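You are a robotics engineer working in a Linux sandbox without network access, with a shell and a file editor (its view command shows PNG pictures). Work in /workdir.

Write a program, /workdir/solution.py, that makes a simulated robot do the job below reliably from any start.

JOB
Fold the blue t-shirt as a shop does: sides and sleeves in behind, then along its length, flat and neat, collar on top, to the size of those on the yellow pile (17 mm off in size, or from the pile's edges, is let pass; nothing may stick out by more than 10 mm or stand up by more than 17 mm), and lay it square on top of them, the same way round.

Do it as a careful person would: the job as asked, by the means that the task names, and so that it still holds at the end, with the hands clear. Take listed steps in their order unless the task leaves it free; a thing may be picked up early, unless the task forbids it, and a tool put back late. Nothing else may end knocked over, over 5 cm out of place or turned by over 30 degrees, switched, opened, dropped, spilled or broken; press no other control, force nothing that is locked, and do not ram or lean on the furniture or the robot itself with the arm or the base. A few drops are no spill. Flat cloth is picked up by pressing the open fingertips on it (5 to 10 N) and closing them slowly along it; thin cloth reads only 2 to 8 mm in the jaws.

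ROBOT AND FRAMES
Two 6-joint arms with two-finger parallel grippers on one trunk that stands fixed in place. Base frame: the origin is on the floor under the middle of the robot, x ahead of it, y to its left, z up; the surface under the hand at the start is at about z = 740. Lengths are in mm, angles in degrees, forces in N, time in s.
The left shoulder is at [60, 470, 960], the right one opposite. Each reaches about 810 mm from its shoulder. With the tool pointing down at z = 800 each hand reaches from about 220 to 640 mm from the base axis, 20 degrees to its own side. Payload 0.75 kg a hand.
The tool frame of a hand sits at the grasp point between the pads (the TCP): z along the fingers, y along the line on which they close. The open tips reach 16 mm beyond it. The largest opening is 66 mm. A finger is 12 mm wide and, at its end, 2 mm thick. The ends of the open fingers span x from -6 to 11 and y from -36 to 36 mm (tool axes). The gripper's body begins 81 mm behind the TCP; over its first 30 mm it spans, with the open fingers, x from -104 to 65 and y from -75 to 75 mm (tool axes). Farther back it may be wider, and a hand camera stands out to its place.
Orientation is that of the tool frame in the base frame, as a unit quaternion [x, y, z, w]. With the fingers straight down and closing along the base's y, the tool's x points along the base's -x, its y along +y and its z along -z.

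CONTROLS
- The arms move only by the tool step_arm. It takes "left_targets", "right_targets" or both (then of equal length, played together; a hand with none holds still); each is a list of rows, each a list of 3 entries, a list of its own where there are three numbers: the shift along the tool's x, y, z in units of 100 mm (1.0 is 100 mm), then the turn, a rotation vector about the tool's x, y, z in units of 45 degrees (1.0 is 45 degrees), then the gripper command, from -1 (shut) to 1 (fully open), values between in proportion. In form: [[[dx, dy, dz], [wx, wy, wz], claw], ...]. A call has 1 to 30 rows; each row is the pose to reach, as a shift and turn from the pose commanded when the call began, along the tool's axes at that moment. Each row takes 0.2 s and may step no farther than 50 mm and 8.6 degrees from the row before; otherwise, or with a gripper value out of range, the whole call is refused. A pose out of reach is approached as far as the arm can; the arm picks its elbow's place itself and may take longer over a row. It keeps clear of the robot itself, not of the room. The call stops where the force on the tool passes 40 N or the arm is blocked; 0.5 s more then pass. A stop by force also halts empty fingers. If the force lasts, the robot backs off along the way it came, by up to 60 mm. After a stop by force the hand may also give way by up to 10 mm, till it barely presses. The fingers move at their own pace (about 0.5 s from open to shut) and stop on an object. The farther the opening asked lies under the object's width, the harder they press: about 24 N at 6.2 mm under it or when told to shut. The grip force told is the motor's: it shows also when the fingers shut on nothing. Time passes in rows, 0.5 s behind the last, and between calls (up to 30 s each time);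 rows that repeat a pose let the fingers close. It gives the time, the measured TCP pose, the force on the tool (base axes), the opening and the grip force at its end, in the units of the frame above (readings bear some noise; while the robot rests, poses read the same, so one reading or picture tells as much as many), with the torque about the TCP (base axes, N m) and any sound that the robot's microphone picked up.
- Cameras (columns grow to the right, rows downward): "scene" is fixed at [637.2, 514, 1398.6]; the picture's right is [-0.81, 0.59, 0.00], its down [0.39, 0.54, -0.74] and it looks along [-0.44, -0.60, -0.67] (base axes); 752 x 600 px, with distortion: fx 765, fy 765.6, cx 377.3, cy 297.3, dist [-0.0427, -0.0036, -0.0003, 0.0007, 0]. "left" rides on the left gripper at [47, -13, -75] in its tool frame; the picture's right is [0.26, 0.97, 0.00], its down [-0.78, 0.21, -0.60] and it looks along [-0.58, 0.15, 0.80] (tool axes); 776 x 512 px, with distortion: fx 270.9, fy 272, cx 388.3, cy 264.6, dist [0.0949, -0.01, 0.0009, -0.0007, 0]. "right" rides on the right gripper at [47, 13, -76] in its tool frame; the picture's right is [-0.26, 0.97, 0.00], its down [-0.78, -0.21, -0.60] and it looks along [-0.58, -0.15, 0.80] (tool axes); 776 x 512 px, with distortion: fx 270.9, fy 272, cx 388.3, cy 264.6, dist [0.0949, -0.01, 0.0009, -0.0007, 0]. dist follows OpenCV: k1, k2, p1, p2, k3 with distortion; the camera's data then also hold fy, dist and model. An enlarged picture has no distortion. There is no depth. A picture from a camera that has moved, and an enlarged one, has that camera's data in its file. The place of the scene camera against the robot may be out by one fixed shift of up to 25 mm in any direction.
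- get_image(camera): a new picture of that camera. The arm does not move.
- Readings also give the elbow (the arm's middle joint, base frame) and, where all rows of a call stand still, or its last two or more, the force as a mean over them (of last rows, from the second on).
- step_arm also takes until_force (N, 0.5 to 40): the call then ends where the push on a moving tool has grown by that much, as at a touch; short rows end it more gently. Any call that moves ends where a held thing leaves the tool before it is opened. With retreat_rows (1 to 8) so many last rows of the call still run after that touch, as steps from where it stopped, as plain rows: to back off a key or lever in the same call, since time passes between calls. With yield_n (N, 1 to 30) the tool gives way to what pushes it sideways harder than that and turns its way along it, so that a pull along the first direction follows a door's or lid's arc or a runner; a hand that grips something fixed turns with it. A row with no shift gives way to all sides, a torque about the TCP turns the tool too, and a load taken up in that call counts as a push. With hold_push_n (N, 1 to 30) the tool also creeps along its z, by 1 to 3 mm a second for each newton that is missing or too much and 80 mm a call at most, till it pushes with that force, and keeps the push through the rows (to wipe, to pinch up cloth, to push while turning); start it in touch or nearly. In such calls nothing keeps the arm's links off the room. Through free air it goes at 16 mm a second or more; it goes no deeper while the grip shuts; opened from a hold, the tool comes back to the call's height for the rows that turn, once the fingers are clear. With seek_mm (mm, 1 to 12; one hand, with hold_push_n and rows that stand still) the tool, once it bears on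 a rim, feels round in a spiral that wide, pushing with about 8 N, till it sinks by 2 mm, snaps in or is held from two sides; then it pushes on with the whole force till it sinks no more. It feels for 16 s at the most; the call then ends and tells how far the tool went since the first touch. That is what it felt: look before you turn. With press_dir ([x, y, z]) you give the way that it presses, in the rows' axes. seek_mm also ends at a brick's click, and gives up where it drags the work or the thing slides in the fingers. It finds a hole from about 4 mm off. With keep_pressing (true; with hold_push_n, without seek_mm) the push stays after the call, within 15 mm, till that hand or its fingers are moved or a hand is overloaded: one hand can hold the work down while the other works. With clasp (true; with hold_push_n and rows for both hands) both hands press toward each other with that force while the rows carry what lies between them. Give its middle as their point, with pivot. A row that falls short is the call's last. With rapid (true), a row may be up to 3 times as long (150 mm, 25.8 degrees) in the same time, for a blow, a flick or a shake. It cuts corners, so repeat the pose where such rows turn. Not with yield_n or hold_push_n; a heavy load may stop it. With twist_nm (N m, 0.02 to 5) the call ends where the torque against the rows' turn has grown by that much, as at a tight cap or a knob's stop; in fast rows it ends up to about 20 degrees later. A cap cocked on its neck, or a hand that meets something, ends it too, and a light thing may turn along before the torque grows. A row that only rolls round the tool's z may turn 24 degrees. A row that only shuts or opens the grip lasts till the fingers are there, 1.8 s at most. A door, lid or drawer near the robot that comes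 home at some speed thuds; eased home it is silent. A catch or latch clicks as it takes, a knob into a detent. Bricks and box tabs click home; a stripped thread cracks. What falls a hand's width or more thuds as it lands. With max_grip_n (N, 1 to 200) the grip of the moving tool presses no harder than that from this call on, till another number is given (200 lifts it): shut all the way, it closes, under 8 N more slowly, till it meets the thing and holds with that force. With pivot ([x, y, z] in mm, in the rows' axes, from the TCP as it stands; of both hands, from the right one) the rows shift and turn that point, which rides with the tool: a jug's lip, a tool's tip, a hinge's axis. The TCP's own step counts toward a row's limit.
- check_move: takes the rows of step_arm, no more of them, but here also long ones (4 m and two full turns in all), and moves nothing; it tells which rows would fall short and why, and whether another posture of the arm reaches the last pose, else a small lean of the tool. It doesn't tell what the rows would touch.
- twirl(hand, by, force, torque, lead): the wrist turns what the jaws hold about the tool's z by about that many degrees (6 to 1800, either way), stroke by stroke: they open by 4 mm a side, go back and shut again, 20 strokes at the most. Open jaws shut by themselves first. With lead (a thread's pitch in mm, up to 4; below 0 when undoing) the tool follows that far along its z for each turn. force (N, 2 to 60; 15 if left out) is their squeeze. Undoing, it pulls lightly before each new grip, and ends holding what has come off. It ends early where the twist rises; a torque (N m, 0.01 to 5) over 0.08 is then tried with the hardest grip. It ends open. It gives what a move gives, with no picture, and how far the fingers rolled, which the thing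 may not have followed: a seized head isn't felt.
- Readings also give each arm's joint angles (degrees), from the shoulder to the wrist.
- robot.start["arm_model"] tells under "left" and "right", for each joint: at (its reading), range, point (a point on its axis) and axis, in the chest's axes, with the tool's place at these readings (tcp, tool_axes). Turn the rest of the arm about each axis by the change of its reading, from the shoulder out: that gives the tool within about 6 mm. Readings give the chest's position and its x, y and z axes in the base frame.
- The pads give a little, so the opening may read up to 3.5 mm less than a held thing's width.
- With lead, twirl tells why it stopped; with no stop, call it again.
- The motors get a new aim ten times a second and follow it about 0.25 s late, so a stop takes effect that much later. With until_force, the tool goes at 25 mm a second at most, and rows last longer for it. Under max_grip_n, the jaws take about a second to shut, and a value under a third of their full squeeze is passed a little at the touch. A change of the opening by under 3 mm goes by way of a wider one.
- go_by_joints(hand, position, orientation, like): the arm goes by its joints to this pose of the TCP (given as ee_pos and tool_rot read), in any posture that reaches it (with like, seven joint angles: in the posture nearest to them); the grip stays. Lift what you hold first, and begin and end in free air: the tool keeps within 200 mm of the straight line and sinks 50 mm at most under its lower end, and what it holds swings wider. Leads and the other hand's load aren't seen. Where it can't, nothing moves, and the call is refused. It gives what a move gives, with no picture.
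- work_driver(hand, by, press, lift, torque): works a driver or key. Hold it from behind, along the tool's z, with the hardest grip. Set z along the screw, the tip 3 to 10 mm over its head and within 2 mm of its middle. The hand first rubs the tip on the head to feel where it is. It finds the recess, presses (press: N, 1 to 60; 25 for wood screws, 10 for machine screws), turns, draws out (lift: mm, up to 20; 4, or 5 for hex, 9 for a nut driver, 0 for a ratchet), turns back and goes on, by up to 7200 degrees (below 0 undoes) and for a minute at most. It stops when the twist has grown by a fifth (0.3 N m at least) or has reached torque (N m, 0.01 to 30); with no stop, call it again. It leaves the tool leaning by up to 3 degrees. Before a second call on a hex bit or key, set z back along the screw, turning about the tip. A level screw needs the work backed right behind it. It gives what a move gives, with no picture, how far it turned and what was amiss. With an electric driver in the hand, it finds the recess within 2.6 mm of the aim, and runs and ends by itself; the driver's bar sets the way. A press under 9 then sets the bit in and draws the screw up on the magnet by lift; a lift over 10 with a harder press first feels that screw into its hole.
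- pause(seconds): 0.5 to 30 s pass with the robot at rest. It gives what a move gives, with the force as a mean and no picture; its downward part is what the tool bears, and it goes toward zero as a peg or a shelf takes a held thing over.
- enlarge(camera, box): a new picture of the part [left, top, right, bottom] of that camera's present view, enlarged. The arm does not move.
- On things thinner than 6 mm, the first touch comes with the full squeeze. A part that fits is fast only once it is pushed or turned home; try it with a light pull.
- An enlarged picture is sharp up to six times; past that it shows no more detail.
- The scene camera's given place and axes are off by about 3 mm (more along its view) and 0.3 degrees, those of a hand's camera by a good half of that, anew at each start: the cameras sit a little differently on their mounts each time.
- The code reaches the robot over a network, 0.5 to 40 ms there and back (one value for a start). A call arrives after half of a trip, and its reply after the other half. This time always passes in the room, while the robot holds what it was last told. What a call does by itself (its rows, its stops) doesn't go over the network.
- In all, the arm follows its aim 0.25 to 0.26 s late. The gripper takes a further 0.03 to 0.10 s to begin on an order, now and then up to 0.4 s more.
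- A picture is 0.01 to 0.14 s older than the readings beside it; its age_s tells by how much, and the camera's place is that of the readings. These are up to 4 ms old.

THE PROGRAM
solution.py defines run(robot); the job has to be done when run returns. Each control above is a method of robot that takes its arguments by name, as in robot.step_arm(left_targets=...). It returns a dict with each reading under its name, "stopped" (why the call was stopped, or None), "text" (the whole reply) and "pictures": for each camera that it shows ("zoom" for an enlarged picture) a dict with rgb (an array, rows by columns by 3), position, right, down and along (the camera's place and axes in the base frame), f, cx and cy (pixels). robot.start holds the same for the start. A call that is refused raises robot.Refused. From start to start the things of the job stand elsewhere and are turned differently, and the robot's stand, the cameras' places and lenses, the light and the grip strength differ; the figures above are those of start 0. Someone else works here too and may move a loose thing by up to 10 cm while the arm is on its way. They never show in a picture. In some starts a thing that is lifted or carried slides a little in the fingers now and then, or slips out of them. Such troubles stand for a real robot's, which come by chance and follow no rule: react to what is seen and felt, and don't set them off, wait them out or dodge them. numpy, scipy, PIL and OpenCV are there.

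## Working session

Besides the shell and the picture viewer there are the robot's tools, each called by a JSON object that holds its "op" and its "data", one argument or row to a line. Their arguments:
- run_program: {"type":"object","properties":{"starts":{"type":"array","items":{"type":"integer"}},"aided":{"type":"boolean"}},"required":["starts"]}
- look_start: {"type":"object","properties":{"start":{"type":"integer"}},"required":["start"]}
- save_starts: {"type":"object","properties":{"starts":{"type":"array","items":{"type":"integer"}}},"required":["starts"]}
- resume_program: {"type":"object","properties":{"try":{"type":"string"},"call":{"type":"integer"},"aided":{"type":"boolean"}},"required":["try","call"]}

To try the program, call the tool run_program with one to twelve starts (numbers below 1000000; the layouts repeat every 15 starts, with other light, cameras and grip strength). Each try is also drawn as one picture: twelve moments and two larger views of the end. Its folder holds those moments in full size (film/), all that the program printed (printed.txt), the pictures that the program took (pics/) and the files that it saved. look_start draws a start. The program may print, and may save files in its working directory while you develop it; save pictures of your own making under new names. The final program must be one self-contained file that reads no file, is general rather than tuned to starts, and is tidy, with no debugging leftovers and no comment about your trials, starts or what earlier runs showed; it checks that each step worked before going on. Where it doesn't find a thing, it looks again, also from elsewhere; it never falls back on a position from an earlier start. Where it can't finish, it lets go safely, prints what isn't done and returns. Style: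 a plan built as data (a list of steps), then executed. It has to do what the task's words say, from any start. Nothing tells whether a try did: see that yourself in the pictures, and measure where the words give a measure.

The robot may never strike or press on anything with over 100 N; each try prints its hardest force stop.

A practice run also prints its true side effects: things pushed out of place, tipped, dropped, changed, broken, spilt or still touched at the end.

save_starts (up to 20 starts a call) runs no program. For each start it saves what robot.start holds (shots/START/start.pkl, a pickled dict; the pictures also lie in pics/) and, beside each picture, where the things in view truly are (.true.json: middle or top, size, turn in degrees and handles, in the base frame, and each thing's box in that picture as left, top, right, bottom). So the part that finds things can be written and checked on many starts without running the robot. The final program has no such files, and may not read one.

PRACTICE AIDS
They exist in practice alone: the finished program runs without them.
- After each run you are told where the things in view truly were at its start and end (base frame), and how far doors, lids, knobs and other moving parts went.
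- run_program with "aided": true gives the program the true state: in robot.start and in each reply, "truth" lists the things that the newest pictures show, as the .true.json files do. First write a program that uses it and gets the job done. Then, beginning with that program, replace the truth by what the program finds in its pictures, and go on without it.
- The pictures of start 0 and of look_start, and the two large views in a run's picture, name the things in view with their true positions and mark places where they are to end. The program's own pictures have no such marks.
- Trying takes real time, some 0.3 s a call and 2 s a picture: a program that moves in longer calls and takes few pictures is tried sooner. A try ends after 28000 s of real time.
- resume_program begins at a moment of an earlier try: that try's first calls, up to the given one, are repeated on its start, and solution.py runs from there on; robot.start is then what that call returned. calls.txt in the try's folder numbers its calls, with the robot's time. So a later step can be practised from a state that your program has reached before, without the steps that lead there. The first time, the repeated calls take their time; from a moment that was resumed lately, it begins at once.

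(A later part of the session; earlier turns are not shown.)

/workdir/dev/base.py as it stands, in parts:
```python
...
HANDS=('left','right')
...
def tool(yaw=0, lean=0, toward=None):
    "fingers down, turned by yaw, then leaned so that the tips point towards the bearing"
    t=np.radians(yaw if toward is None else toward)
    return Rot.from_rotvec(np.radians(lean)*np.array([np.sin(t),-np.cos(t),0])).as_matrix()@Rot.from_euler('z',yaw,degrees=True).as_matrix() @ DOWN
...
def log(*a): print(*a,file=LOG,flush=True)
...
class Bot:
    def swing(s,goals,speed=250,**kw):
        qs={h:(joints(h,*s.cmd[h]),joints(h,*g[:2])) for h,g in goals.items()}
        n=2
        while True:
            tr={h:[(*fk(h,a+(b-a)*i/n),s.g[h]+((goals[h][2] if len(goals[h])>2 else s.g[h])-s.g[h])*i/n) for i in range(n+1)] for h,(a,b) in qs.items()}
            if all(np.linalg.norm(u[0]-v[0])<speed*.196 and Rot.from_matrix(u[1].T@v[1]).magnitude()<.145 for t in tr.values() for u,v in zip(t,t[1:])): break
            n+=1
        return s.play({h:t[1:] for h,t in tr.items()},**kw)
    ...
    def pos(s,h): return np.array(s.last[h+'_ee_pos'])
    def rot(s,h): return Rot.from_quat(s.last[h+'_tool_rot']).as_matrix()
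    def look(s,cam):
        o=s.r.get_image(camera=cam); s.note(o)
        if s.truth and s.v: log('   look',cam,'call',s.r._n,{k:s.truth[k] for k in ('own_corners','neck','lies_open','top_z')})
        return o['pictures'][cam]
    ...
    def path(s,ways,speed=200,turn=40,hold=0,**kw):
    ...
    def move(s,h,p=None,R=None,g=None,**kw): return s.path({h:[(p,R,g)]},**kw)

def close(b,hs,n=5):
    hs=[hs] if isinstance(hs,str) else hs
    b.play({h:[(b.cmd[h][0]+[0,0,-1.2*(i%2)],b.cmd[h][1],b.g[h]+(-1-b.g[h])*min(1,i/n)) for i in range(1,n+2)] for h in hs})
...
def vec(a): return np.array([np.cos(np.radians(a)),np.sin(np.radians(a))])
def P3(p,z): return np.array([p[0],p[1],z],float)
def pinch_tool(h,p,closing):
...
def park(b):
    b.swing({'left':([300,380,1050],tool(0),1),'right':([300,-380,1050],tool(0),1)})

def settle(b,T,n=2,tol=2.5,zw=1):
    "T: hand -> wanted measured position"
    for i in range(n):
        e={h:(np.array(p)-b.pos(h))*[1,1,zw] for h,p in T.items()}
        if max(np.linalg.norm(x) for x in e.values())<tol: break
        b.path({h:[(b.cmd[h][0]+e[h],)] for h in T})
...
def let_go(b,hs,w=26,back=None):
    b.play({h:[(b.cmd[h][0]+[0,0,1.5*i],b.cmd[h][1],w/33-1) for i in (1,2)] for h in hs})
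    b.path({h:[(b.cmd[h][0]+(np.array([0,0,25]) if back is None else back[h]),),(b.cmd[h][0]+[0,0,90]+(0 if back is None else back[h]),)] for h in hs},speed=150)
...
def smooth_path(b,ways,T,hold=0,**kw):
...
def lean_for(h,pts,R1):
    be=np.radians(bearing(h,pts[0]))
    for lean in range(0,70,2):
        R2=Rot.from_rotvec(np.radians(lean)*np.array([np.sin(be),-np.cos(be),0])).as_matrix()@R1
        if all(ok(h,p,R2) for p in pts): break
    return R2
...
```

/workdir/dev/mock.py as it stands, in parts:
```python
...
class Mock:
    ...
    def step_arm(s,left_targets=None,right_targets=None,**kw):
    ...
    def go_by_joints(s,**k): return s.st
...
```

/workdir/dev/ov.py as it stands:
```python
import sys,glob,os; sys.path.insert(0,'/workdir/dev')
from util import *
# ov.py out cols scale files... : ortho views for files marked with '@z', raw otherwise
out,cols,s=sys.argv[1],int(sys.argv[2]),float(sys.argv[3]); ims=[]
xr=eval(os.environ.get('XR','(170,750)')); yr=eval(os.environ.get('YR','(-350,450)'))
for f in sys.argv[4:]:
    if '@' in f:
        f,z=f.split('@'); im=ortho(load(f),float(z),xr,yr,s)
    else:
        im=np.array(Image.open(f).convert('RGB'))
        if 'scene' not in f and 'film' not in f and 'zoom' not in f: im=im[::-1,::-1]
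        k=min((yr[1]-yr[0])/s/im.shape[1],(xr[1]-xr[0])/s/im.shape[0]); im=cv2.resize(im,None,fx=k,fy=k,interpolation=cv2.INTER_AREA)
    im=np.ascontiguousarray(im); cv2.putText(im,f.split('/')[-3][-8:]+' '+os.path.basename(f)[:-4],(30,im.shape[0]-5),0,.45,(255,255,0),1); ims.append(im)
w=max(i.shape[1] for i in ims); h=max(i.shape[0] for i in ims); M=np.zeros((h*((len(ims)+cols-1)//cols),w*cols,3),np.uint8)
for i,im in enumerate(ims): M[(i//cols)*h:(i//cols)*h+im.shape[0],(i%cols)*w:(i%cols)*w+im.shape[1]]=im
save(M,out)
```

View /workdir/view/a.png

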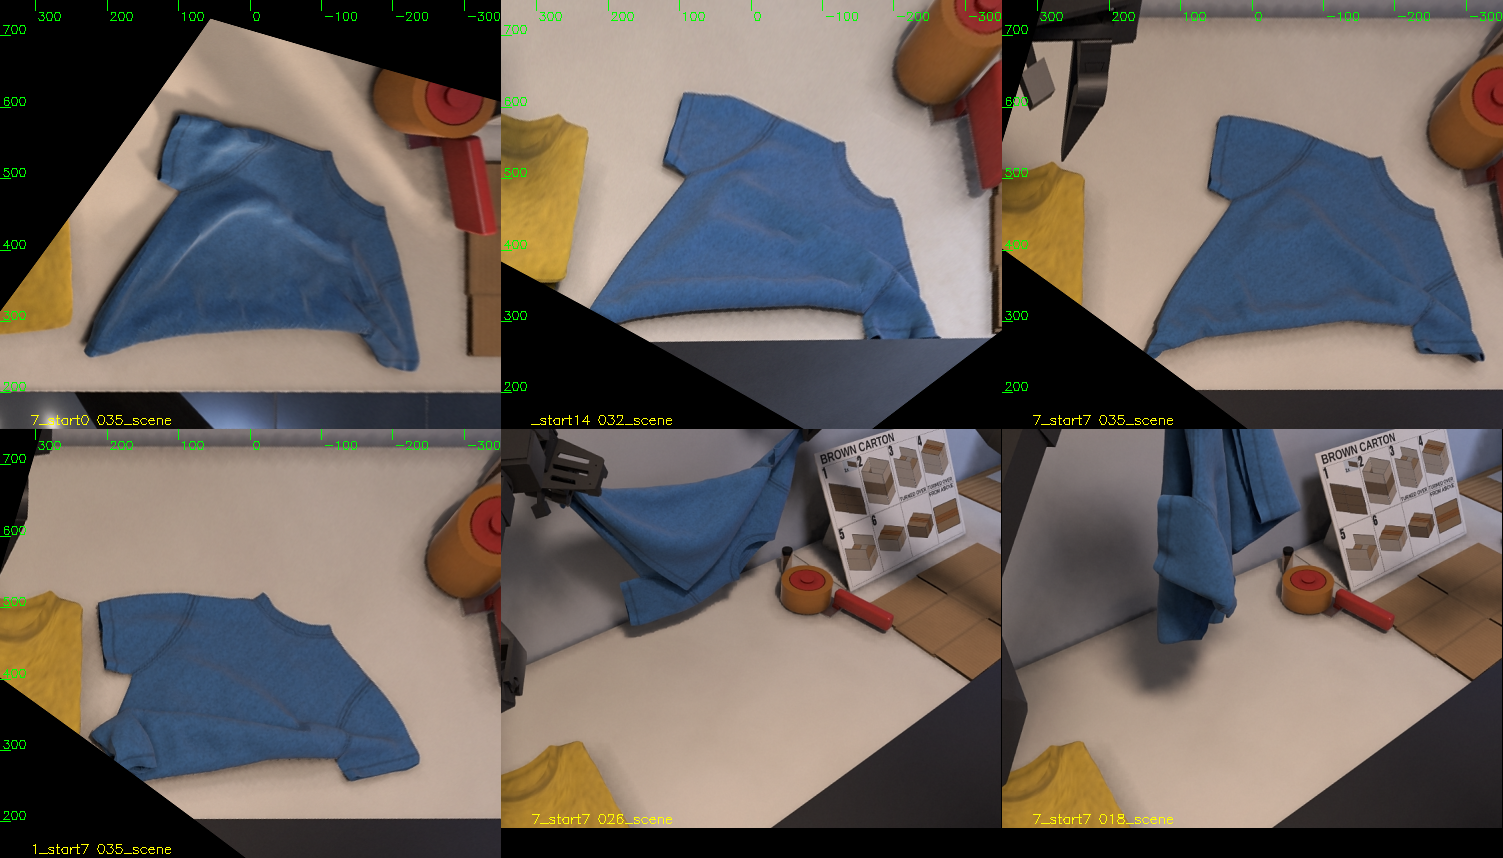

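```bash
cd /workdir; grep -l hold_push dev/*.py; grep -n hold_push dev/exp*.py | cut -c1-200; XR="(0,512)" YR="(0,776)" python3 dev/ov.py view/a.png 2 1.1 runs/022_start7/pics/088_left.png runs/022_start7/pics/093_left.png runs/022_start7/pics/096_left.png runs/022_start7/pics/085_scene.png
```

```text
dev/base.py
dev/exp2.py
dev/exp2.py:7:    b.play({h:[(p0,R,g)]*4+[(p0,R,g+(-1-g)*i/8) for i in range(1,9)]},hold_push_n=press,press_dir=list(map(float,R.T@[0,0,-1])))
```

View /workdir/view/a.png

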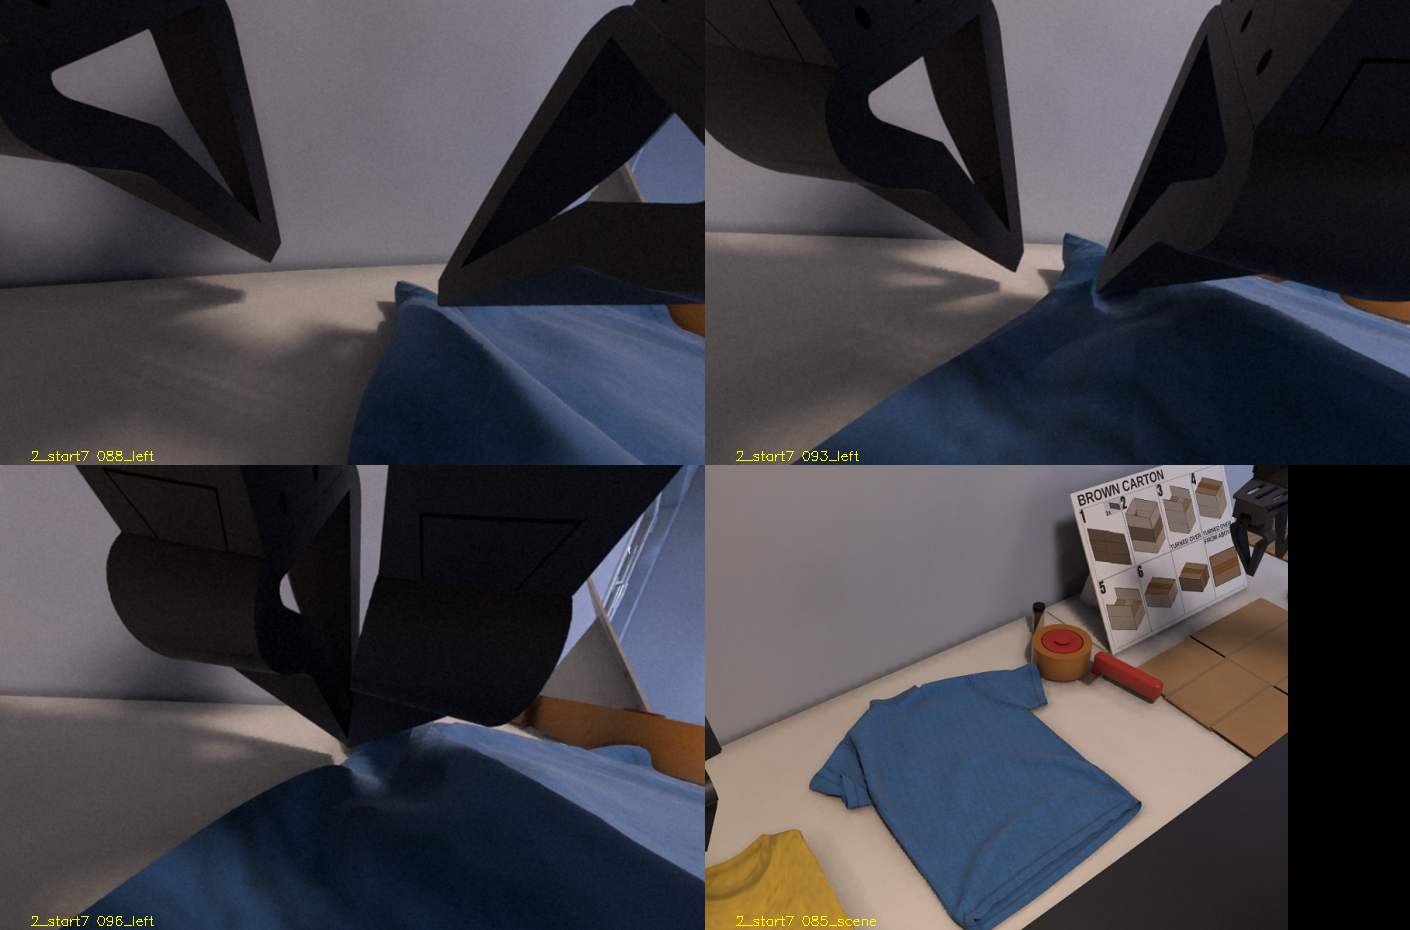

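```bash
cd /workdir; cat > dev/exp15.py <<'E'
def run(robot):
    b=Bot(robot,verbose=False); park(b)
    for h,p,c in (('left',(650,120),60),('left',(600,200),90),('right',(240,-150),0),('right',(640,-120),-60),('left',(260,120),0)):
        p=P3(p,757); R=pinch_tool(h,p-[0,0,10],c); log('==',h,p)
        b.swing({h:(p+[0,0,90],R,0)}); b.move(h,p+[0,0,30],speed=120)
        for i in range(14):
            log(np.round(b.cmd[h][0]-p),np.round(b.pos(h)-p,1),b.last[h+'_ft_force'],np.round(Rot.from_matrix(b.rot(h)@R.T).as_rotvec(degrees=True),1))
            if b.last[h+'_ft_force'][2]>22: break
            b.move(h,b.cmd[h][0]-[0,0,4])
        for f in (2,5):
            b.move(h,p+[0,0,70]); b.move(h,p+[0,0,15],speed=120); t=b.last['time']
            o=robot.step_arm(**{h+'_targets':[[[0,0,0],[0,0,0],0]]*8},hold_push_n=f,press_dir=list(map(float,R.T@[0,0,-1]))); b.last=o
            log('push',f,np.round(b.pos(h)-p,1),o[h+'_ft_force'],round(o['time']-t,1),[l for l in o['text'].split('\n') if 'push' in l or 'crept' in l])
            o=robot.step_arm(**{h+'_targets':[[[0,0,0],[0,0,0],0]]*2}); b.last=o
            log('after',np.round(b.pos(h)-p,1),o[h+'_ft_force'])
            b.cmd[h]=(b.pos(h),b.rot(h)); b.move(h,p+[0,0,70])
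            b.last=robot.go_by_joints(hand=h,position=b.pos(h).tolist(),orientation=b.last[h+'_tool_rot']); b.cmd[h]=(b.pos(h),b.rot(h))
            b.move(h,p+[0,0,70],R)
        park(b)
E
cat dev/base.py dev/exp15.py > solution.py; cat shots/0/pics/*scene.true.json | head -c 1500
```

```text
{"time_s": 0.0, "things": [{"name": "blue t-shirt", "centre": [482.0, 110.0, 768.0], "corners": [[362.0, 56.0, 744.0], [509.0, -7.0, 757.0], [579.0, 182.0, 755.0], [480.0, 209.0, 783.0]], "top_z": 819.0, "own_corners": [[515.0, 40.0, 742.0], [441.0, 100.0, 741.0], [560.0, 149.0, 741.0], [531.0, 112.0, 776.0]], "lies_open": 0.22, "neck": [524.0, 123.0, 769.0], "box": [187, 395, 361, 604]}, {"name": "folded yellow t-shirt", "centre": [415.0, 335.0, 771.0], "size": [189.0, 229.0, 21.0], "yaw": -86.0, "tilt": 0, "foot_top_z": [761.0, 782.0], "box": [376, 513, 612, 604]}, {"name": "folded yellow t-shirt", "centre": [428.0, 342.0, 750.0], "size": [189.0, 229.0, 21.0], "yaw": -89.0, "tilt": 0, "foot_top_z": [738.0, 762.0]}, {"name": "red tape gun", "centre": [589.0, -256.0, 769.0], "size": [307.0, 125.0, 58.0], "yaw": 10.0, "tilt": 0, "foot_top_z": [740.0, 798.0], "handles": [[500.0, -289.0, 769.0]], "box": [-6, 251, 148, 399]}, {"name": "brown carton left bottom flap", "centre": [305.0, -405.0, 749.0], "handles": [[270.0, -432.0, 750.0]], "moves": "turns", "axis": [0.0, -1.0, 0.03], "pivot": [348.0, -405.0, 749.0], "now": 0.0, "shut_open": [90.0, 0.0], "box": [154, 165, 257, 242]}, {"name": "brown carton left wall", "centre": [395.0, -405.0, 749.0], "moves": "turns", "axis": [-1.0, 0.0, 0.0], "pivot": [395.0, -490.0, 750.0], "now": 2.0, "shut_open": [90.0, 0.0], "box": [92, 183, 204, 267]}, {"name": "brown carton left top flap", "centre": [485.0, -405.0, 749.0], "handles": [[520.0,
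```

{"op": "run_program", "data": {
  "starts": [0]
}}

```text
start 0: the program ran to its end; ended at 157 s after 154 calls; force stops 0; side effects: none; picture: runs/023_start0/film.png
truly, at the start (base frame, mm): blue t-shirt middle [482.0, 110.0, 768.0], its own corners (two of the hem, then the upper outer ends) [[515.0, 40.0, 742.0], [441.0, 100.0, 741.0], [560.0, 149.0, 741.0], [531.0, 112.0, 776.0]], the middle of its top edge [524.0, 123.0, 769.0], 22% lying open; folded yellow t-shirt middle [415.0, 335.0, 771.0], turned -86.0 degrees; folded yellow t-shirt middle [428.0, 342.0, 750.0], turned -89.0 degrees; red tape gun middle [589.0, -256.0, 769.0], turned 10.0 degrees; brown carton left bottom flap middle [305.0, -405.0, 749.0], turned to 0.0 degrees (shut 90.0, open 0.0); brown carton left wall middle [395.0, -405.0, 749.0], turned to 2.0 degrees (shut 90.0, open 0.0); brown carton left top flap middle [485.0, -405.0, 749.0], turned to 0.0 degrees (shut 90.0, open 0.0)
truly, at the end (base frame, mm): blue t-shirt middle [482.0, 110.0, 768.0], its own corners (two of the hem, then the upper outer ends) [[515.0, 40.0, 742.0], [441.0, 100.0, 741.0], [560.0, 149.0, 741.0], [531.0, 112.0, 776.0]], the middle of its top edge [524.0, 123.0, 769.0], 22% lying open; brown carton left bottom flap middle [305.0, -405.0, 749.0], turned to 0.0 degrees (shut 90.0, open 0.0); folded yellow t-shirt middle [415.0, 335.0, 771.0], turned -86.0 degrees; brown carton front bottom flap middle [301.0, -440.0, 742.0], turned to 0.0 degrees (shut 90.0, open 0.0); brown carton left wall middle [395.0, -405.0, 749.0], turned to 2.0 degrees (shut 90.0, open 0.0); folded yellow t-shirt middle [428.0, 342.0, 750.0], turned -89.0 degrees; brown carton middle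 [395.0, -440.0, 742.0], turned -90.0 degrees; brown carton left top flap middle [485.0, -405.0, 749.0], turned to 0.0 degrees (shut 90.0, open 0.0); brown carton front top flap middle [489.0, -440.0, 742.0], turned to 0.0 degrees (shut 90.0, open 0.0); brown carton back bottom flap middle [301.0, -610.0, 752.0], turned to 0.0 degrees (shut 90.0, open 0.0); brown carton back wall middle [395.0, -610.0, 752.0], turned to 178.0 degrees (shut 90.0, open 0.0); brown carton back top flap middle [489.0, -610.0, 752.0], turned to 0.0 degrees (shut 90.0, open 0.0); red tape gun middle [589.0, -256.0, 769.0], turned 10.0 degrees
truly, parts that move: brown carton left bottom flap turns from 90 (shut) to 0 (open) degrees: 0 at the start, 0 to 0 on the way, 0 at the end; brown carton left wall turns from 90 (shut) to 0 (open) degrees: 2 at the start, 2 to 2 on the way, 2 at the end; brown carton left top flap turns from 90 (shut) to 0 (open) degrees: 0 at the start, 0 to 0 on the way, 0 at the end; brown carton front bottom flap turns from 90 (shut) to 0 (open) degrees: 0 at the start, 0 to 0 on the way, 0 at the end; brown carton front top flap turns from 90 (shut) to 0 (open) degrees: 0 at the start, 0 to 0 on the way, 0 at the end; brown carton back bottom flap turns from 90 (shut) to 0 (open) degrees: 0 at the start, 0 to 0 on the way, 0 at the end; brown carton back wall turns from 90 (shut) to 0 (open) degrees: 178 at the start, 178 to 178 on the way, 178 at the end; brown carton back top flap turns from 90 (shut) to 0 (open) degrees: 0 at the start, 0 to 0 on the way, 0 at the end
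```

```bash
cd /workdir; cat runs/023_start0/log.txt
```

```text
pinch tool left [650. 120. 747.] (np.float64(-30.000000000000004), 33)
== left [650. 120. 757.]
[ 0.  0. 30.] [ 3.2 -0.8 36. ] [1.9, -0.9, 1.7] [ 0.2 -0.2  0.3]
[ 0.  0. 26.] [ 2.5 -0.1 29. ] [-1.6, 0.0, 2.2] [ 0.4 -0.   0.3]
[ 0.  0. 22.] [ 2.2  0.  24.8] [-2.3, 1.5, 2.2] [ 0.4 -0.   0.3]
[ 0.  0. 18.] [ 1.8  0.2 20.7] [-2.6, 1.9, 2.1] [0.5 0.1 0.3]
[ 0.  0. 14.] [ 1.   0.6 14.4] [-6.2, 2.8, 2.4] [0.6 0.3 0.3]
[ 0.  0. 10.] [0.9 0.8 9.7] [-6.1, 3.9, 1.1] [0.6 0.4 0.2]
[0. 0. 6.] [0.8 1.  5.5] [-7.1, 5.0, 2.2] [0.6 0.4 0.2]
[0. 0. 2.] [0.4 0.9 2.1] [-9.8, 6.8, 4.7] [0.6 0.4 0.2]
[ 0.  0. -2.] [1.4 0.3 1.8] [-10.2, 5.9, 5.8] [0.6 0.3 0.2]
[ 0.  0. -6.] [ 2.4 -0.5  1.7] [-10.6, 5.9, 8.9] [ 0.3 -0.2  0.2]
[  0.   0. -10.] [ 3.4 -1.   1.8] [-8.4, 5.4, 10.1] [ 0.1 -0.5  0.2]
[  0.   0. -14.] [ 4.3 -1.5  1.8] [-14.4, 8.3, 14.0] [-0.  -0.8  0.1]
[  0.   0. -18.] [ 6.  -2.5  1.7] [-15.2, 9.9, 17.8] [-0.2 -1.1  0.2]
[  0.   0. -22.] [ 8.1 -3.8  1.4] [-15.7, 9.1, 18.1] [-0.4 -1.6  0.2]
push 2 [1.3 0.  1.7] [-8.3, 4.3, 7.2] 2.1 []
after [ 1.4 -0.1  1.7] [-8.1, 4.8, 7.0]
push 5 [-0.3 -1.3  1.6] [-11.5, 7.2, 7.7] 2.1 []
after [-0.2 -1.4  1.6] [-11.0, 7.0, 8.9]
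pinch tool left [600. 200. 747.] (np.float64(0.0), 6)
== left [600. 200. 757.]
[ 0.  0. 30.] [ 0.9  1.9 30.6] [0.8, -0.2, 1.3] [ 0.   0.  -0.2]
[ 0.  0. 26.] [-0.3  2.4 24.5] [-4.1, 2.8, 1.6] [ 0.2  0.4 -0.2]
[ 0.  0. 22.] [ 1.   2.  21.8] [-0.8, -0.1, 2.1] [ 0.1  0.2 -0.1]
[ 0.  0. 18.] [ 1.1  1.6 18.4] [1.3, -0.3, 1.2] [ 0.1  0.  -0.2]
[ 0.  0. 14.] [ 0.9  1.6 13.5] [1.9, 0.1, 1.8] [ 0.1  0.  -0.2]
[ 0.  0. 10.] [ 1.1  1.4 10. ] [0.6, 0.1, 2.8] [ 0.   0.  -0.1]
[0. 0. 6.] [-1.3  2.4  1.7] [-8.7, 5.6, 1.1] [ 0.3  0.8 -0.1]
[0. 0. 2.] [-1.1  2.2  0.2] [-10.5, 6.3, 4.4] [ 0.3  0.8 -0.1]
[ 0.  0. -2.] [-0.8  1.9  0.1] [-4.1, 2.2, 8.6] [ 0.4  0.6 -0.2]
[ 0.  0. -6.] [-0.3  1.5  0.1] [-7.8, 4.6, 10.7] [ 0.2  0.4 -0.2]
[  0.   0. -10.] [-0.1  1.1 -0.2] [-17.8, 8.7, 16.6] [ 0.2  0.4 -0.2]
[  0.   0. -14.] [ 0.7  0.5 -0.2] [-11.0, 5.9, 19.3] [ 0.1  0.3 -0.2]
[  0.   0. -18.] [ 1.1  0.2 -0.2] [-10.7, 5.5, 22.3] [ 0.1  0.2 -0.2]
push 2 [0.8 0.3 0. ] [-7.1, 3.6, 7.1] 2.1 []
after [ 0.8  0.2 -0.1] [-6.5, 4.5, 7.7]
push 5 [-0.5  0.4 -0.1] [-10.5, 6.1, 9.5] 2.2 []
after [-0.4  0.3 -0.1] [-11.3, 5.8, 9.2]
pinch tool right [ 240. -150.  747.] (np.float64(90.0), 0)
== right [ 240. -150.  757.]
[ 0.  0. 30.] [ 5.1  4.  36.9] [2.2, 0.8, 1.3] [ 0.8 -0.6 -0.4]
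[ 0.  0. 26.] [ 5.3  4.2 32.3] [0.6, 1.1, 3.3] [ 0.8 -0.6 -0.4]
[ 0.  0. 22.] [ 5.5  4.3 28.1] [0.9, 0.9, 1.2] [ 0.8 -0.6 -0.4]
[ 0.  0. 18.] [ 4.7  3.4 24.1] [0.2, 0.4, 2.3] [ 0.6 -0.5 -0.4]
[ 0.  0. 14.] [ 4.7  3.3 19.9] [0.0, 0.5, 2.1] [ 0.6 -0.5 -0.4]
[ 0.  0. 10.] [ 4.7  3.5 15.7] [0.3, 1.4, 1.7] [ 0.8 -0.6 -0.4]
[0. 0. 6.] [ 4.4  3.3 12.1] [0.7, 0.2, 2.0] [ 0.8 -0.6 -0.4]
[0. 0. 2.] [4.4 3.5 8. ] [0.4, 0.7, 1.7] [ 0.8 -0.6 -0.4]
[ 0.  0. -2.] [4.4 3.1 5.6] [0.5, 0.2, 1.5] [ 0.8 -0.6 -0.3]
resync right 74.5
[4. 3. 5.] [4.4 3.2 5.4] [1.6, 0.6, 6.9] [ 0.8 -0.6 -0.3]
resync right 76.0
[4. 3. 5.] [4.4 3.1 5.2] [0.1, 1.2, 8.3] [ 0.8 -0.6 -0.4]
resync right 77.4
[4. 3. 5.] [4.4 3.1 5.2] [0.0, 0.3, 8.3] [ 0.8 -0.5 -0.4]
resync right 78.8
[4. 3. 5.] [4.4 3.1 5.1] [0.9, 0.7, 9.7] [ 0.8 -0.5 -0.4]
resync right 80.2
[4. 3. 5.] [4.4 3.1 5.1] [0.1, 0.7, 10.0] [ 0.8 -0.5 -0.4]
push 2 [ 0.5 -2.5  9.4] [1.1, 0.4, 1.8] 2.1 []
after [ 0.3 -2.6  9.2] [0.7, -0.4, 1.3]
push 5 [-0.6  0.6  4.9] [0.8, 1.0, 4.0] 1.7 []
after [-0.6  0.6  4.8] [0.5, 1.8, 3.5]
pinch tool right [ 640. -120.  747.] (np.float64(30.000000000000007), 30)
== right [ 640. -120.  757.]
[ 0.  0. 30.] [-2.2 -4.1 22.8] [1.3, 1.0, 1.9] [-0.3  1.1 -0.6]
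[ 0.  0. 26.] [-3.5 -5.  14.5] [-5.0, -3.9, 2.3] [-0.5  1.4 -0.5]
[ 0.  0. 22.] [-2.6 -4.3 14. ] [-1.6, -1.7, 1.8] [-0.4  1.2 -0.5]
[ 0.  0. 18.] [-2.4 -4.3 10.9] [-0.1, -0.2, 2.0] [-0.3  1.1 -0.5]
[ 0.  0. 14.] [-2.8 -4.4  5.8] [0.3, -0.9, 1.8] [-0.3  1.1 -0.5]
[ 0.  0. 10.] [-3.  -4.7  2.6] [-1.1, -0.6, 1.4] [-0.3  1.1 -0.5]
[0. 0. 6.] [-2.7 -4.2  1.8] [-6.9, -4.5, 7.0] [-0.3  1.1 -0.5]
[0. 0. 2.] [-2.4 -4.   1.7] [-12.1, -8.8, 11.2] [-0.2  0.9 -0.5]
[ 0.  0. -2.] [-1.5 -3.5  1.5] [-13.7, -9.8, 13.3] [-0.   0.6 -0.4]
[ 0.  0. -6.] [ 0.6 -2.   1.5] [-15.3, -10.0, 17.0] [ 0.2  0.3 -0.4]
[  0.   0. -10.] [ 1.5 -1.6  1.4] [-16.9, -10.4, 19.0] [ 0.2 -0.  -0.4]
[  0.   0. -14.] [ 2.9 -0.7  1.4] [-16.6, -9.1, 21.3] [ 0.4 -0.2 -0.4]
[  0.   0. -18.] [4.1 0.1 1.5] [-15.8, -9.3, 22.0] [ 0.7 -0.5 -0.3]
[  0.   0. -22.] [5.1 0.9 1.3] [-20.1, -11.9, 24.7] [ 0.8 -0.8 -0.3]
push 2 [-3.3 -4.2  1.7] [-2.2, -2.1, 5.2] 2.1 []
after [-3.3 -4.2  1.7] [-1.4, -2.1, 4.4]
push 5 [-1.7 -1.8  1.8] [-8.0, -5.4, 7.4] 2.1 []
after [-1.6 -1.7  1.7] [-7.7, -4.8, 6.9]
pinch tool left [260. 120. 747.] (np.float64(-90.0), 0)
== left [260. 120. 757.]
[ 0.  0. 30.] [ 1.6  1.2 31.1] [0.5, -1.1, 2.1] [ 0.1 -0.6  0.2]
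[ 0.  0. 26.] [ 1.3  1.1 26.9] [0.5, -1.9, 1.4] [ 0.1 -0.6  0.2]
[ 0.  0. 22.] [ 1.1  1.2 22.7] [-0.2, 0.5, 1.7] [ 0.2 -0.4  0.2]
[ 0.  0. 18.] [ 1.4  0.9 18.8] [0.8, -0.6, 1.8] [ 0.1 -0.6  0.2]
[ 0.  0. 14.] [ 1.3  0.9 14.9] [0.8, -1.0, 1.5] [ 0.  -0.5  0.2]
[ 0.  0. 10.] [1.2 1.1 9.9] [-0.5, 0.1, 1.3] [ 0.2 -0.4  0.2]
[0. 0. 6.] [1.3 1.3 5.7] [0.3, -0.3, 3.1] [ 0.2 -0.4  0.2]
[0. 0. 2.] [1.2 1.2 2.2] [0.5, -0.6, 1.5] [ 0.1 -0.6  0.2]
[ 0.  0. -2.] [ 1.1  1.2 -0.4] [0.2, 0.1, 5.4] [ 0.1 -0.6 -0. ]
[ 0.  0. -6.] [ 1.3  1.2 -0.5] [-1.9, 3.0, 14.8] [ 0.1 -0.6 -0. ]
[  0.   0. -10.] [ 1.5  1.2 -0.5] [-3.2, 6.4, 23.0] [ 0.1 -0.6 -0. ]
push 2 [1.4 0.7 8.1] [1.3, -0.3, 1.4] 2.1 []
after [1.3 0.9 7.9] [1.4, -0.3, 2.1]
push 5 [ 0.4 -0.5 -0.7] [0.8, 1.9, 10.8] 2.1 []
after [ 0.5 -0.5 -0.7] [-0.4, 2.0, 11.6]
```

```bash
cd /workdir; tail -3 runs/020_start7/log.txt | cut -c1-300; cat >> dev/base.py <<'E'
def touch(b,hs,force=5.,step=4):
    hs=list(hs)
    for i in range(10):
        hs=[h for h in hs if b.last[h+'_ft_force'][2]<force or b.pos(h)[2]>775]
        if not hs: break
        b.path({h:[(b.cmd[h][0]-[0,0,step],)] for h in hs})
def nip3(b,G,w=32,rows=5,pics=False,z=757):
    "G: hand -> (xy, R)"
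    T={h:P3(p,z) for h,(p,R) in G.items()}
    b.swing({h:(T[h]+[0,0,80],R,w/33-1) for h,(p,R) in G.items()})
    b.path({h:[(T[h]+[0,0,35],)] for h in G},speed=120)
    def tip(h): return b.pos(h)+(b.rot(h)-G[h][1])[:,2]*16
    e={h:T[h]+[0,0,35]-tip(h) for h in G}
    b.path({h:[(b.cmd[h][0]+e[h]+[0,0,20],),(b.cmd[h][0]+e[h]-[0,0,32],)] for h in G},speed=120)
    touch(b,G)
    log('miss',{h:np.round(tip(h)-T[h],1) for h in G})
    if pics:
        for h in G: b.look(h)
    close(b,list(G),rows)
    if pics:
        for h in G: b.look(h)
    log('widths',[b.last[h+'_width'] for h in G])
    return min(b.last[h+'_width'] for h in G)>1
def rz(a): return Rot.from_euler('z',a,degrees=True).as_matrix()
E
cat > dev/exp16.py <<'E'
def run(robot):
    b=Bot(robot)
    if not nip3(b,{'left':((638,96),pinch_tool('left',np.array([638,96,745.]),65)),'right':((252,98),tool(0))},pics=True): return
    c=(b.pos('left')+b.pos('right'))[:2]/2; w=np.linalg.norm((b.pos('left')-b.pos('right'))[:2])/2+2; log('w',w)
    R0={'left':tool(-20),'right':tool(0)}
    def both(c,z,a):
        G={}
        for h,sg in (('left',1),('right',-1)):
            p=P3(np.array(c)+sg*w*vec(a),z); G[h]=(p,lean_for(h,[p],rz(a)@R0[h]))
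        return G
    def go(W,T,hold=0,fix=0):
        smooth_path(b,{h:[x[h] for x in W] for h in HANDS},T,hold)
        if fix: settle(b,{h:W[-1][h][0] for h in HANDS},fix)
    th=60; v=vec(th+90); C=np.array([440,-20]); A=C+94*v; Bq=C-95*v
    go([both(c+[0,-20],850,0),both(c+[0,-40],1000,15),both(Bq+155*v,1125,th)],5,4,1); b.look('scene')
    go([both(Bq+155*v,1100,th),both(Bq,741+189,th)],3,0,1); b.look('scene')
    go([both(A-25*v,741+35,th),both(A,765,th)],3,0,1); b.look('scene')
    let_go(b,HANDS,24)
    park(b); b.look('scene')
E
cat dev/base.py dev/exp16.py > solution.py; python3 dev/mock.py | tail -20
```

```text
t=94.6 real=67 #19 right cmd [ 255. -160.  865.] err [ 7.6 -4.1 -2.1] w 29.6 F [-0.3, -0.7, -2.6] 
t=97.3 real=69 #20 left cmd [ 300.  380. 1050.] err [-1.3 -1.2  0. ] w 66.0 F [3.1, -1.1, 0.6] 
t=97.3 real=69 #20 right cmd [ 300. -380. 1050.] err [ 2.8 -1.8 -1.7] w 66.0 F [-0.5, -0.7, -2.8] 
call 5 right reach? [252.  98. 752.] [71. 71. 28.  0. 81. 71.] 600
call 6 right reach? [252.  98. 748.] [71. 72. 28.  0. 81. 71.] 600
call 7 right reach? [252.  98. 744.] [71. 72. 28.  0. 80. 71.] 600
call 8 left reach? [638.  96. 740.] [-34.  68.  43.   9.  37. -15.] 583
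call 8 right reach? [252.  98. 740.] [71. 73. 27.  0. 80. 71.] 600
call 9 left reach? [638.  96. 736.] [-34.  69.  42.   9.  36. -15.] 584
call 9 right reach? [252.  98. 736.] [71. 73. 27.  0. 80. 71.] 600
call 10 left reach? [638.  96. 732.] [-34.  69.  42.   9.  36. -15.] 584
call 10 right reach? [252.  98. 732.] [71. 74. 27.  0. 79. 71.] 600
call 11 left reach? [638.  96. 728.] [-34.  70.  42.   9.  36. -15.] 584
call 11 right reach? [252.  98. 728.] [71. 74. 27.  0. 79. 71.] 600
call 12 left reach? [638.  96. 724.] [-34.  70.  42.   9.  36. -15.] 585
call 12 right reach? [252.  98. 724.] [71. 75. 26.  0. 79. 71.] 601
call 13 left reach? [638.  96. 720.] [-34.  71.  41.   9.  35. -15.] 585
call 13 right reach? [252.  98. 720.] [71. 75. 26.  0. 79. 71.] 601
call 14 left reach? [638.  96. 719.] [-34.  71.  41.   9.  35. -15.] 586
call 14 right reach? [252.  98. 719.] [71. 75. 26.  0. 79. 71.] 601
call 15 left reach? [638.  95. 727.] [-34.  70.  41.   8.  36. -15.] 585
call 15 right reach? [252.  97. 727.] [71. 73. 28. -0. 78. 71.] 599
mock ok 30.799999999999997
```

{"op": "resume_program", "data": {
  "try": "020_start7",
  "call": 64,
  "aided": true
}}

```text
start 7: the program ran to its end; ended at 133 s after 31 calls; force stops 0; side effects: none; picture: runs/024_start7/film.png
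truly, at the start (base frame, mm): blue t-shirt middle [423.0, 50.0, 768.0], its own corners (two of the hem, then the upper outer ends) [[493.0, 16.0, 742.0], [396.0, 16.0, 741.0], [459.0, 129.0, 741.0], [460.0, 83.0, 777.0]], the middle of its top edge [447.0, 87.0, 769.0], 22% lying open; folded yellow t-shirt middle [399.0, 338.0, 771.0], turned -90.0 degrees; folded yellow t-shirt middle [409.0, 341.0, 750.0], turned -93.0 degrees; red tape gun middle [539.0, -306.0, 769.0], turned 10.0 degrees
truly, at the end (base frame, mm): blue t-shirt middle [439.0, 26.0, 752.0], its own corners (two of the hem, then the upper outer ends) [[308.0, -140.0, 742.0], [310.0, -160.0, 742.0], [516.0, 114.0, 750.0], [491.0, 116.0, 741.0]], the middle of its top edge [534.0, 190.0, 753.0], 43% lying open; folded yellow t-shirt middle [399.0, 338.0, 771.0], turned -90.0 degrees; brown carton left wall middle [345.0, -455.0, 749.0], turned to 2.0 degrees (shut 90.0, open 0.0); brown carton left bottom flap middle [255.0, -455.0, 749.0], turned to 0.0 degrees (shut 90.0, open 0.0); brown carton middle [345.0, -490.0, 742.0], turned -90.0 degrees; brown carton front bottom flap middle [251.0, -490.0, 742.0], turned to 0.0 degrees (shut 90.0, open 0.0); brown carton left top flap middle [435.0, -455.0, 749.0], turned to 0.0 degrees (shut 90.0, open 0.0); brown carton front top flap middle [439.0, -490.0, 742.0], turned to 0.0 degrees (shut 90.0, open 0.0); red tape gun middle [539.0, -306.0, 769.0], turned 10.0 degrees; brown carton back wall middle [345.0, -660.0, 752.0], turned to 178.0 degrees (shut 90.0, open 0.0); brown carton back bottom flap middle [251.0, -660.0, 752.0], turned to 0.0 degrees (shut 90.0, open 0.0); brown carton back top flap middle [439.0, -660.0, 752.0], turned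 to 0.0 degrees (shut 90.0, open 0.0); leaflet middle [629.0, -595.0, 873.0], turned -90.0 degrees
truly, parts that move: brown carton left wall turns from 90 (shut) to 0 (open) degrees: 2 at the start, 2 to 2 on the way, 2 at the end; brown carton left bottom flap turns from 90 (shut) to 0 (open) degrees: 0 at the start, 0 to 0 on the way, 0 at the end; brown carton front bottom flap turns from 90 (shut) to 0 (open) degrees: 0 at the start, 0 to 0 on the way, 0 at the end; brown carton left top flap turns from 90 (shut) to 0 (open) degrees: 0 at the start, 0 to 0 on the way, 0 at the end; brown carton front top flap turns from 90 (shut) to 0 (open) degrees: 0 at the start, 0 to 0 on the way, 0 at the end; brown carton back wall turns from 90 (shut) to 0 (open) degrees: 178 at the start, 178 to 178 on the way, 178 at the end; brown carton back bottom flap turns from 90 (shut) to 0 (open) degrees: 0 at the start, 0 to 0 on the way, 0 at the end; brown carton back top flap turns from 90 (shut) to 0 (open) degrees: 0 at the start, 0 to 0 on the way, 0 at the end
```

```bash
cd /workdir; d=runs/024_start7; grep -E "miss|widths|^w |look scene" $d/log.txt | cut -c1-260; s=($(ls $d/pics/*scene.png)); XR="(170,720)" YR="(-350,350)" python3 dev/ov.py view/a.png 2 1.0 ${s[1]} ${s[2]} ${s[3]} ${s[4]}@748
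```

```text
miss {'left': array([-5. ,  1.3,  1.6]), 'right': array([0.4, 2.3, 9.1])}
widths [2.4, 1.7]
w 192.0657912408227
   look scene call 22 {'own_corners': [[296.0, -113.0, 842.0], [293.0, -156.0, 1054.0], [418.0, 166.0, 991.0], [523.0, 105.0, 791.0]], 'neck': [483.0, 198.0, 1030.0], 'lies_open': 0.24, 'top_z': 1130.0}
   look scene call 25 {'own_corners': [[323.0, -151.0, 742.0], [416.0, -230.0, 863.0], [552.0, 86.0, 788.0], [526.0, 91.0, 742.0]], 'neck': [626.0, 123.0, 831.0], 'lies_open': 0.44, 'top_z': 926.0}
   look scene call 28 {'own_corners': [[308.0, -140.0, 742.0], [307.0, -159.0, 742.0], [514.0, 115.0, 750.0], [490.0, 116.0, 741.0]], 'neck': [529.0, 192.0, 754.0], 'lies_open': 0.43, 'top_z': 783.0}
   look scene call 32 {'own_corners': [[308.0, -140.0, 742.0], [310.0, -160.0, 742.0], [516.0, 114.0, 750.0], [491.0, 116.0, 741.0]], 'neck': [534.0, 190.0, 753.0], 'lies_open': 0.43, 'top_z': 782.0}
```

View /workdir/view/a.png

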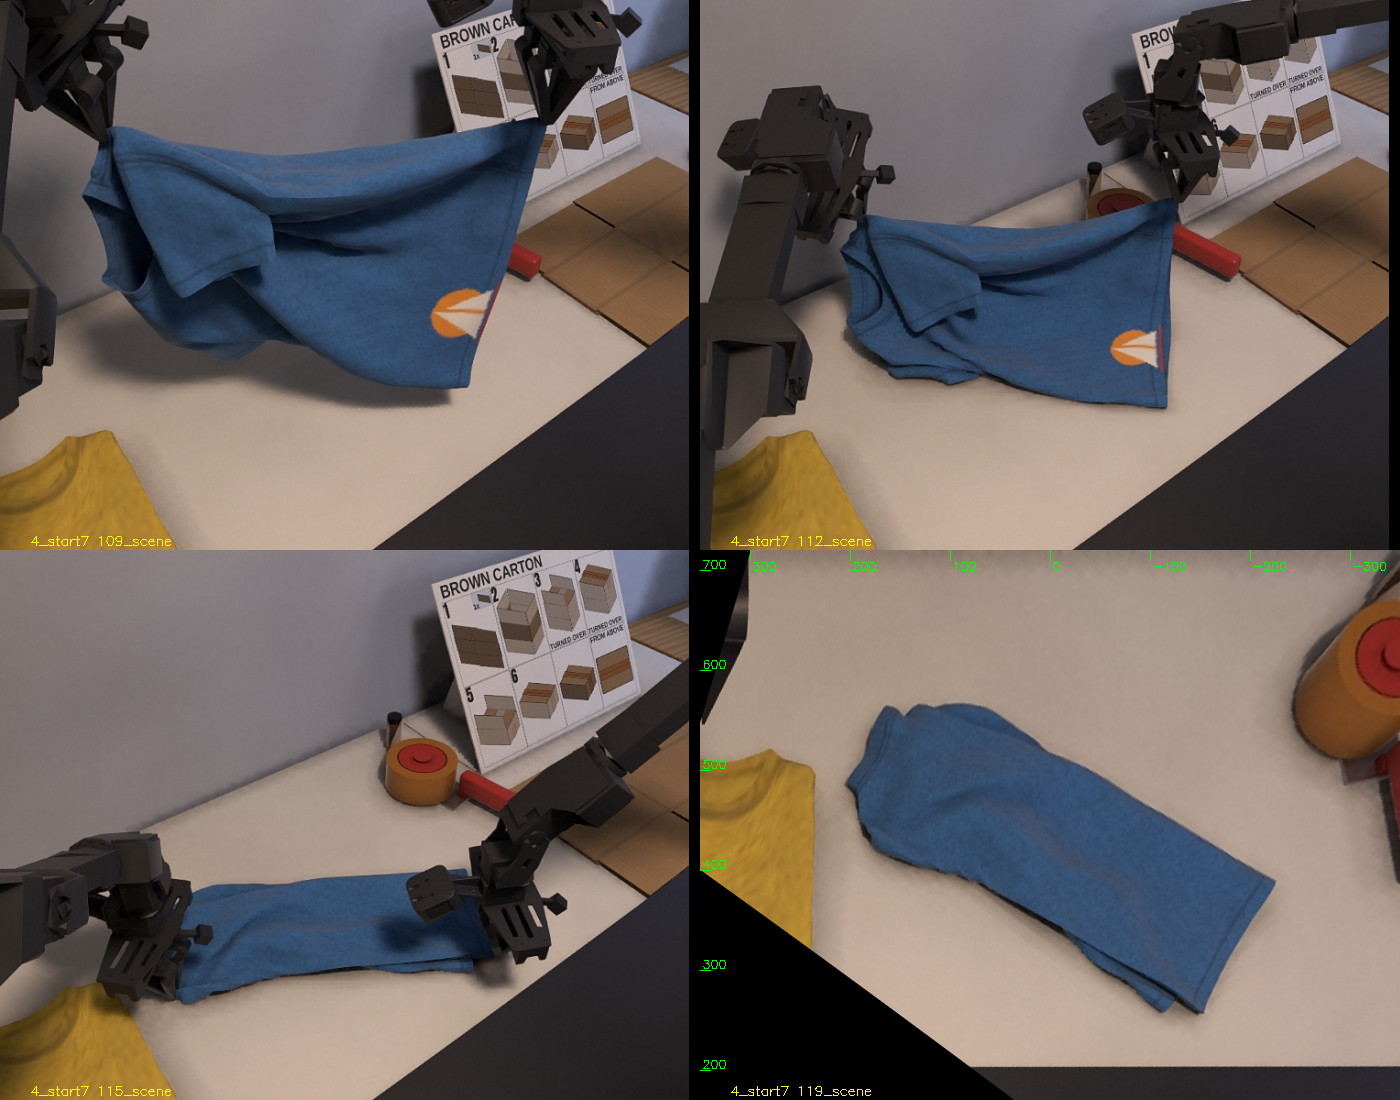

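```bash
cd /workdir; cat > dev/exp16.py <<'E'
def run(robot):
    b=Bot(robot)
    if not nip3(b,{'left':((643,96),pinch_tool('left',np.array([643,96,745.]),65)),'right':((246,98),tool(65))},w={'left':32,'right':50},pics=False): return
    c=(b.pos('left')+b.pos('right'))[:2]/2; w=np.linalg.norm((b.pos('left')-b.pos('right'))[:2])/2+2; log('w',w)
    R0={'left':tool(-20),'right':tool(65)}
    def both(c,z,a):
        G={}
        for h,sg in (('left',1),('right',-1)):
            p=P3(np.array(c)+sg*w*vec(a),z); G[h]=(p,lean_for(h,[p],rz(a if h=='left' else a*.7)@R0[h]))
        return G
    def go(W,T,hold=0,fix=0):
        smooth_path(b,{h:[x[h] for x in W] for h in HANDS},T,hold)
        if fix: settle(b,{h:W[-1][h][0] for h in HANDS},fix)
    th=60; v=vec(th+90); C=np.array([450,-20]); A=C+94*v; Bq=C-95*v; u=P3(vec(th),0)
    go([both(c+[0,-20],850,0),both(c+[0,-40],1000,15),both(Bq+175*v,1125,th)],5,4,1); b.look('scene')
    for k in range(14):
        b.path({h:[(b.cmd[h][0]+sg*2.5*u,)] for h,sg in (('left',1),('right',-1))})
        log('pull',k,round(np.linalg.norm(b.cmd['left'][0]-b.cmd['right'][0])),round(np.linalg.norm(b.pos('left')-b.pos('right')),1),[round(float(np.dot(b.last[h+'_ft_force'],u)),1) for h in HANDS],[b.last[h+'_width'] for h in HANDS])
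        if k%3==2: b.look('scene')
E
sed -i "s|b.swing({h:(T\[h\]+\[0,0,80\],R,w/33-1) for h,(p,R) in G.items()})|b.swing({h:(T[h]+[0,0,80],R,(w[h] if isinstance(w,dict) else w)/33-1) for h,(p,R) in G.items()})|" dev/base.py
cat dev/base.py dev/exp16.py > solution.py; python3 dev/mock.py | tail -1
```

```text
mock ok 29.299999999999986
```

{"op": "resume_program", "data": {
  "try": "020_start7",
  "call": 64,
  "aided": true
}}

```text
start 7: the program ran to its end; ended at 112 s after 13 calls; force stops 0; side effects: boat tee is still touched; picture: runs/025_start7/film.png
truly, at the start (base frame, mm): blue t-shirt middle [423.0, 50.0, 768.0], its own corners (two of the hem, then the upper outer ends) [[493.0, 16.0, 742.0], [396.0, 16.0, 741.0], [459.0, 129.0, 741.0], [460.0, 83.0, 777.0]], the middle of its top edge [447.0, 87.0, 769.0], 22% lying open; folded yellow t-shirt middle [399.0, 338.0, 771.0], turned -90.0 degrees; folded yellow t-shirt middle [409.0, 341.0, 750.0], turned -93.0 degrees; red tape gun middle [539.0, -306.0, 769.0], turned 10.0 degrees
truly, at the end (base frame, mm): blue t-shirt middle [469.0, -7.0, 745.0], its own corners (two of the hem, then the upper outer ends) [[258.0, -153.0, 753.0], [244.0, 130.0, 752.0], [577.0, 186.0, 756.0], [590.0, -229.0, 760.0]], the middle of its top edge [667.0, 12.0, 749.0], 92% lying open; folded yellow t-shirt middle [399.0, 338.0, 771.0], turned -90.0 degrees; folded yellow t-shirt middle [409.0, 341.0, 750.0], turned -93.0 degrees; red tape gun middle [539.0, -306.0, 769.0], turned 10.0 degrees
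truly, parts that move: brown carton left wall turns from 90 (shut) to 0 (open) degrees: 2 at the start, 2 to 2 on the way, 2 at the end; brown carton left bottom flap turns from 90 (shut) to 0 (open) degrees: 0 at the start, 0 to 0 on the way, 0 at the end; brown carton front bottom flap turns from 90 (shut) to 0 (open) degrees: 0 at the start, 0 to 0 on the way, 0 at the end; brown carton left top flap turns from 90 (shut) to 0 (open) degrees: 0 at the start, 0 to 0 on the way, 0 at the end; brown carton front top flap turns from 90 (shut) to 0 (open) degrees: 0 at the start, 0 to 0 on the way, 0 at the end; brown carton back wall turns from 90 (shut) to 0 (open) degrees: 178 at the start, 178 to 178 on the way, 178 at the end; brown carton back bottom flap turns from 90 (shut) to 0 (open) degrees: 0 at the start, 0 to 0 on the way, 0 at the end; brown carton back top flap turns from 90 (shut) to 0 (open) degrees: 0 at the start, 0 to 0 on the way, 0 at the end
```

```bash
cd /workdir; d=runs/025_start7; grep -E "miss|widths|^w |pull|look scene" $d/log.txt | cut -c1-260; s=($(ls $d/pics/*scene.png)); XR="(170,620)" YR="(-300,300)" python3 dev/ov.py view/a.png 3 1.15 ${s[@]:1}
```

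```text
miss {'left': array([ 0.6, -0.9,  1.6]), 'right': array([ 1.4,  1. , 10.7])}
widths [1.5, 0.0]Traceback (most recent call last):
  File "/workdir/dev/ov.py", line 14, in <module>
    w=max(i.shape[1] for i in ims); h=max(i.shape[0] for i in ims); M=np.zeros((h*((len(ims)+cols-1)//cols),w*cols,3),np.uint8)
ValueError: max() iterable argument is empty
```

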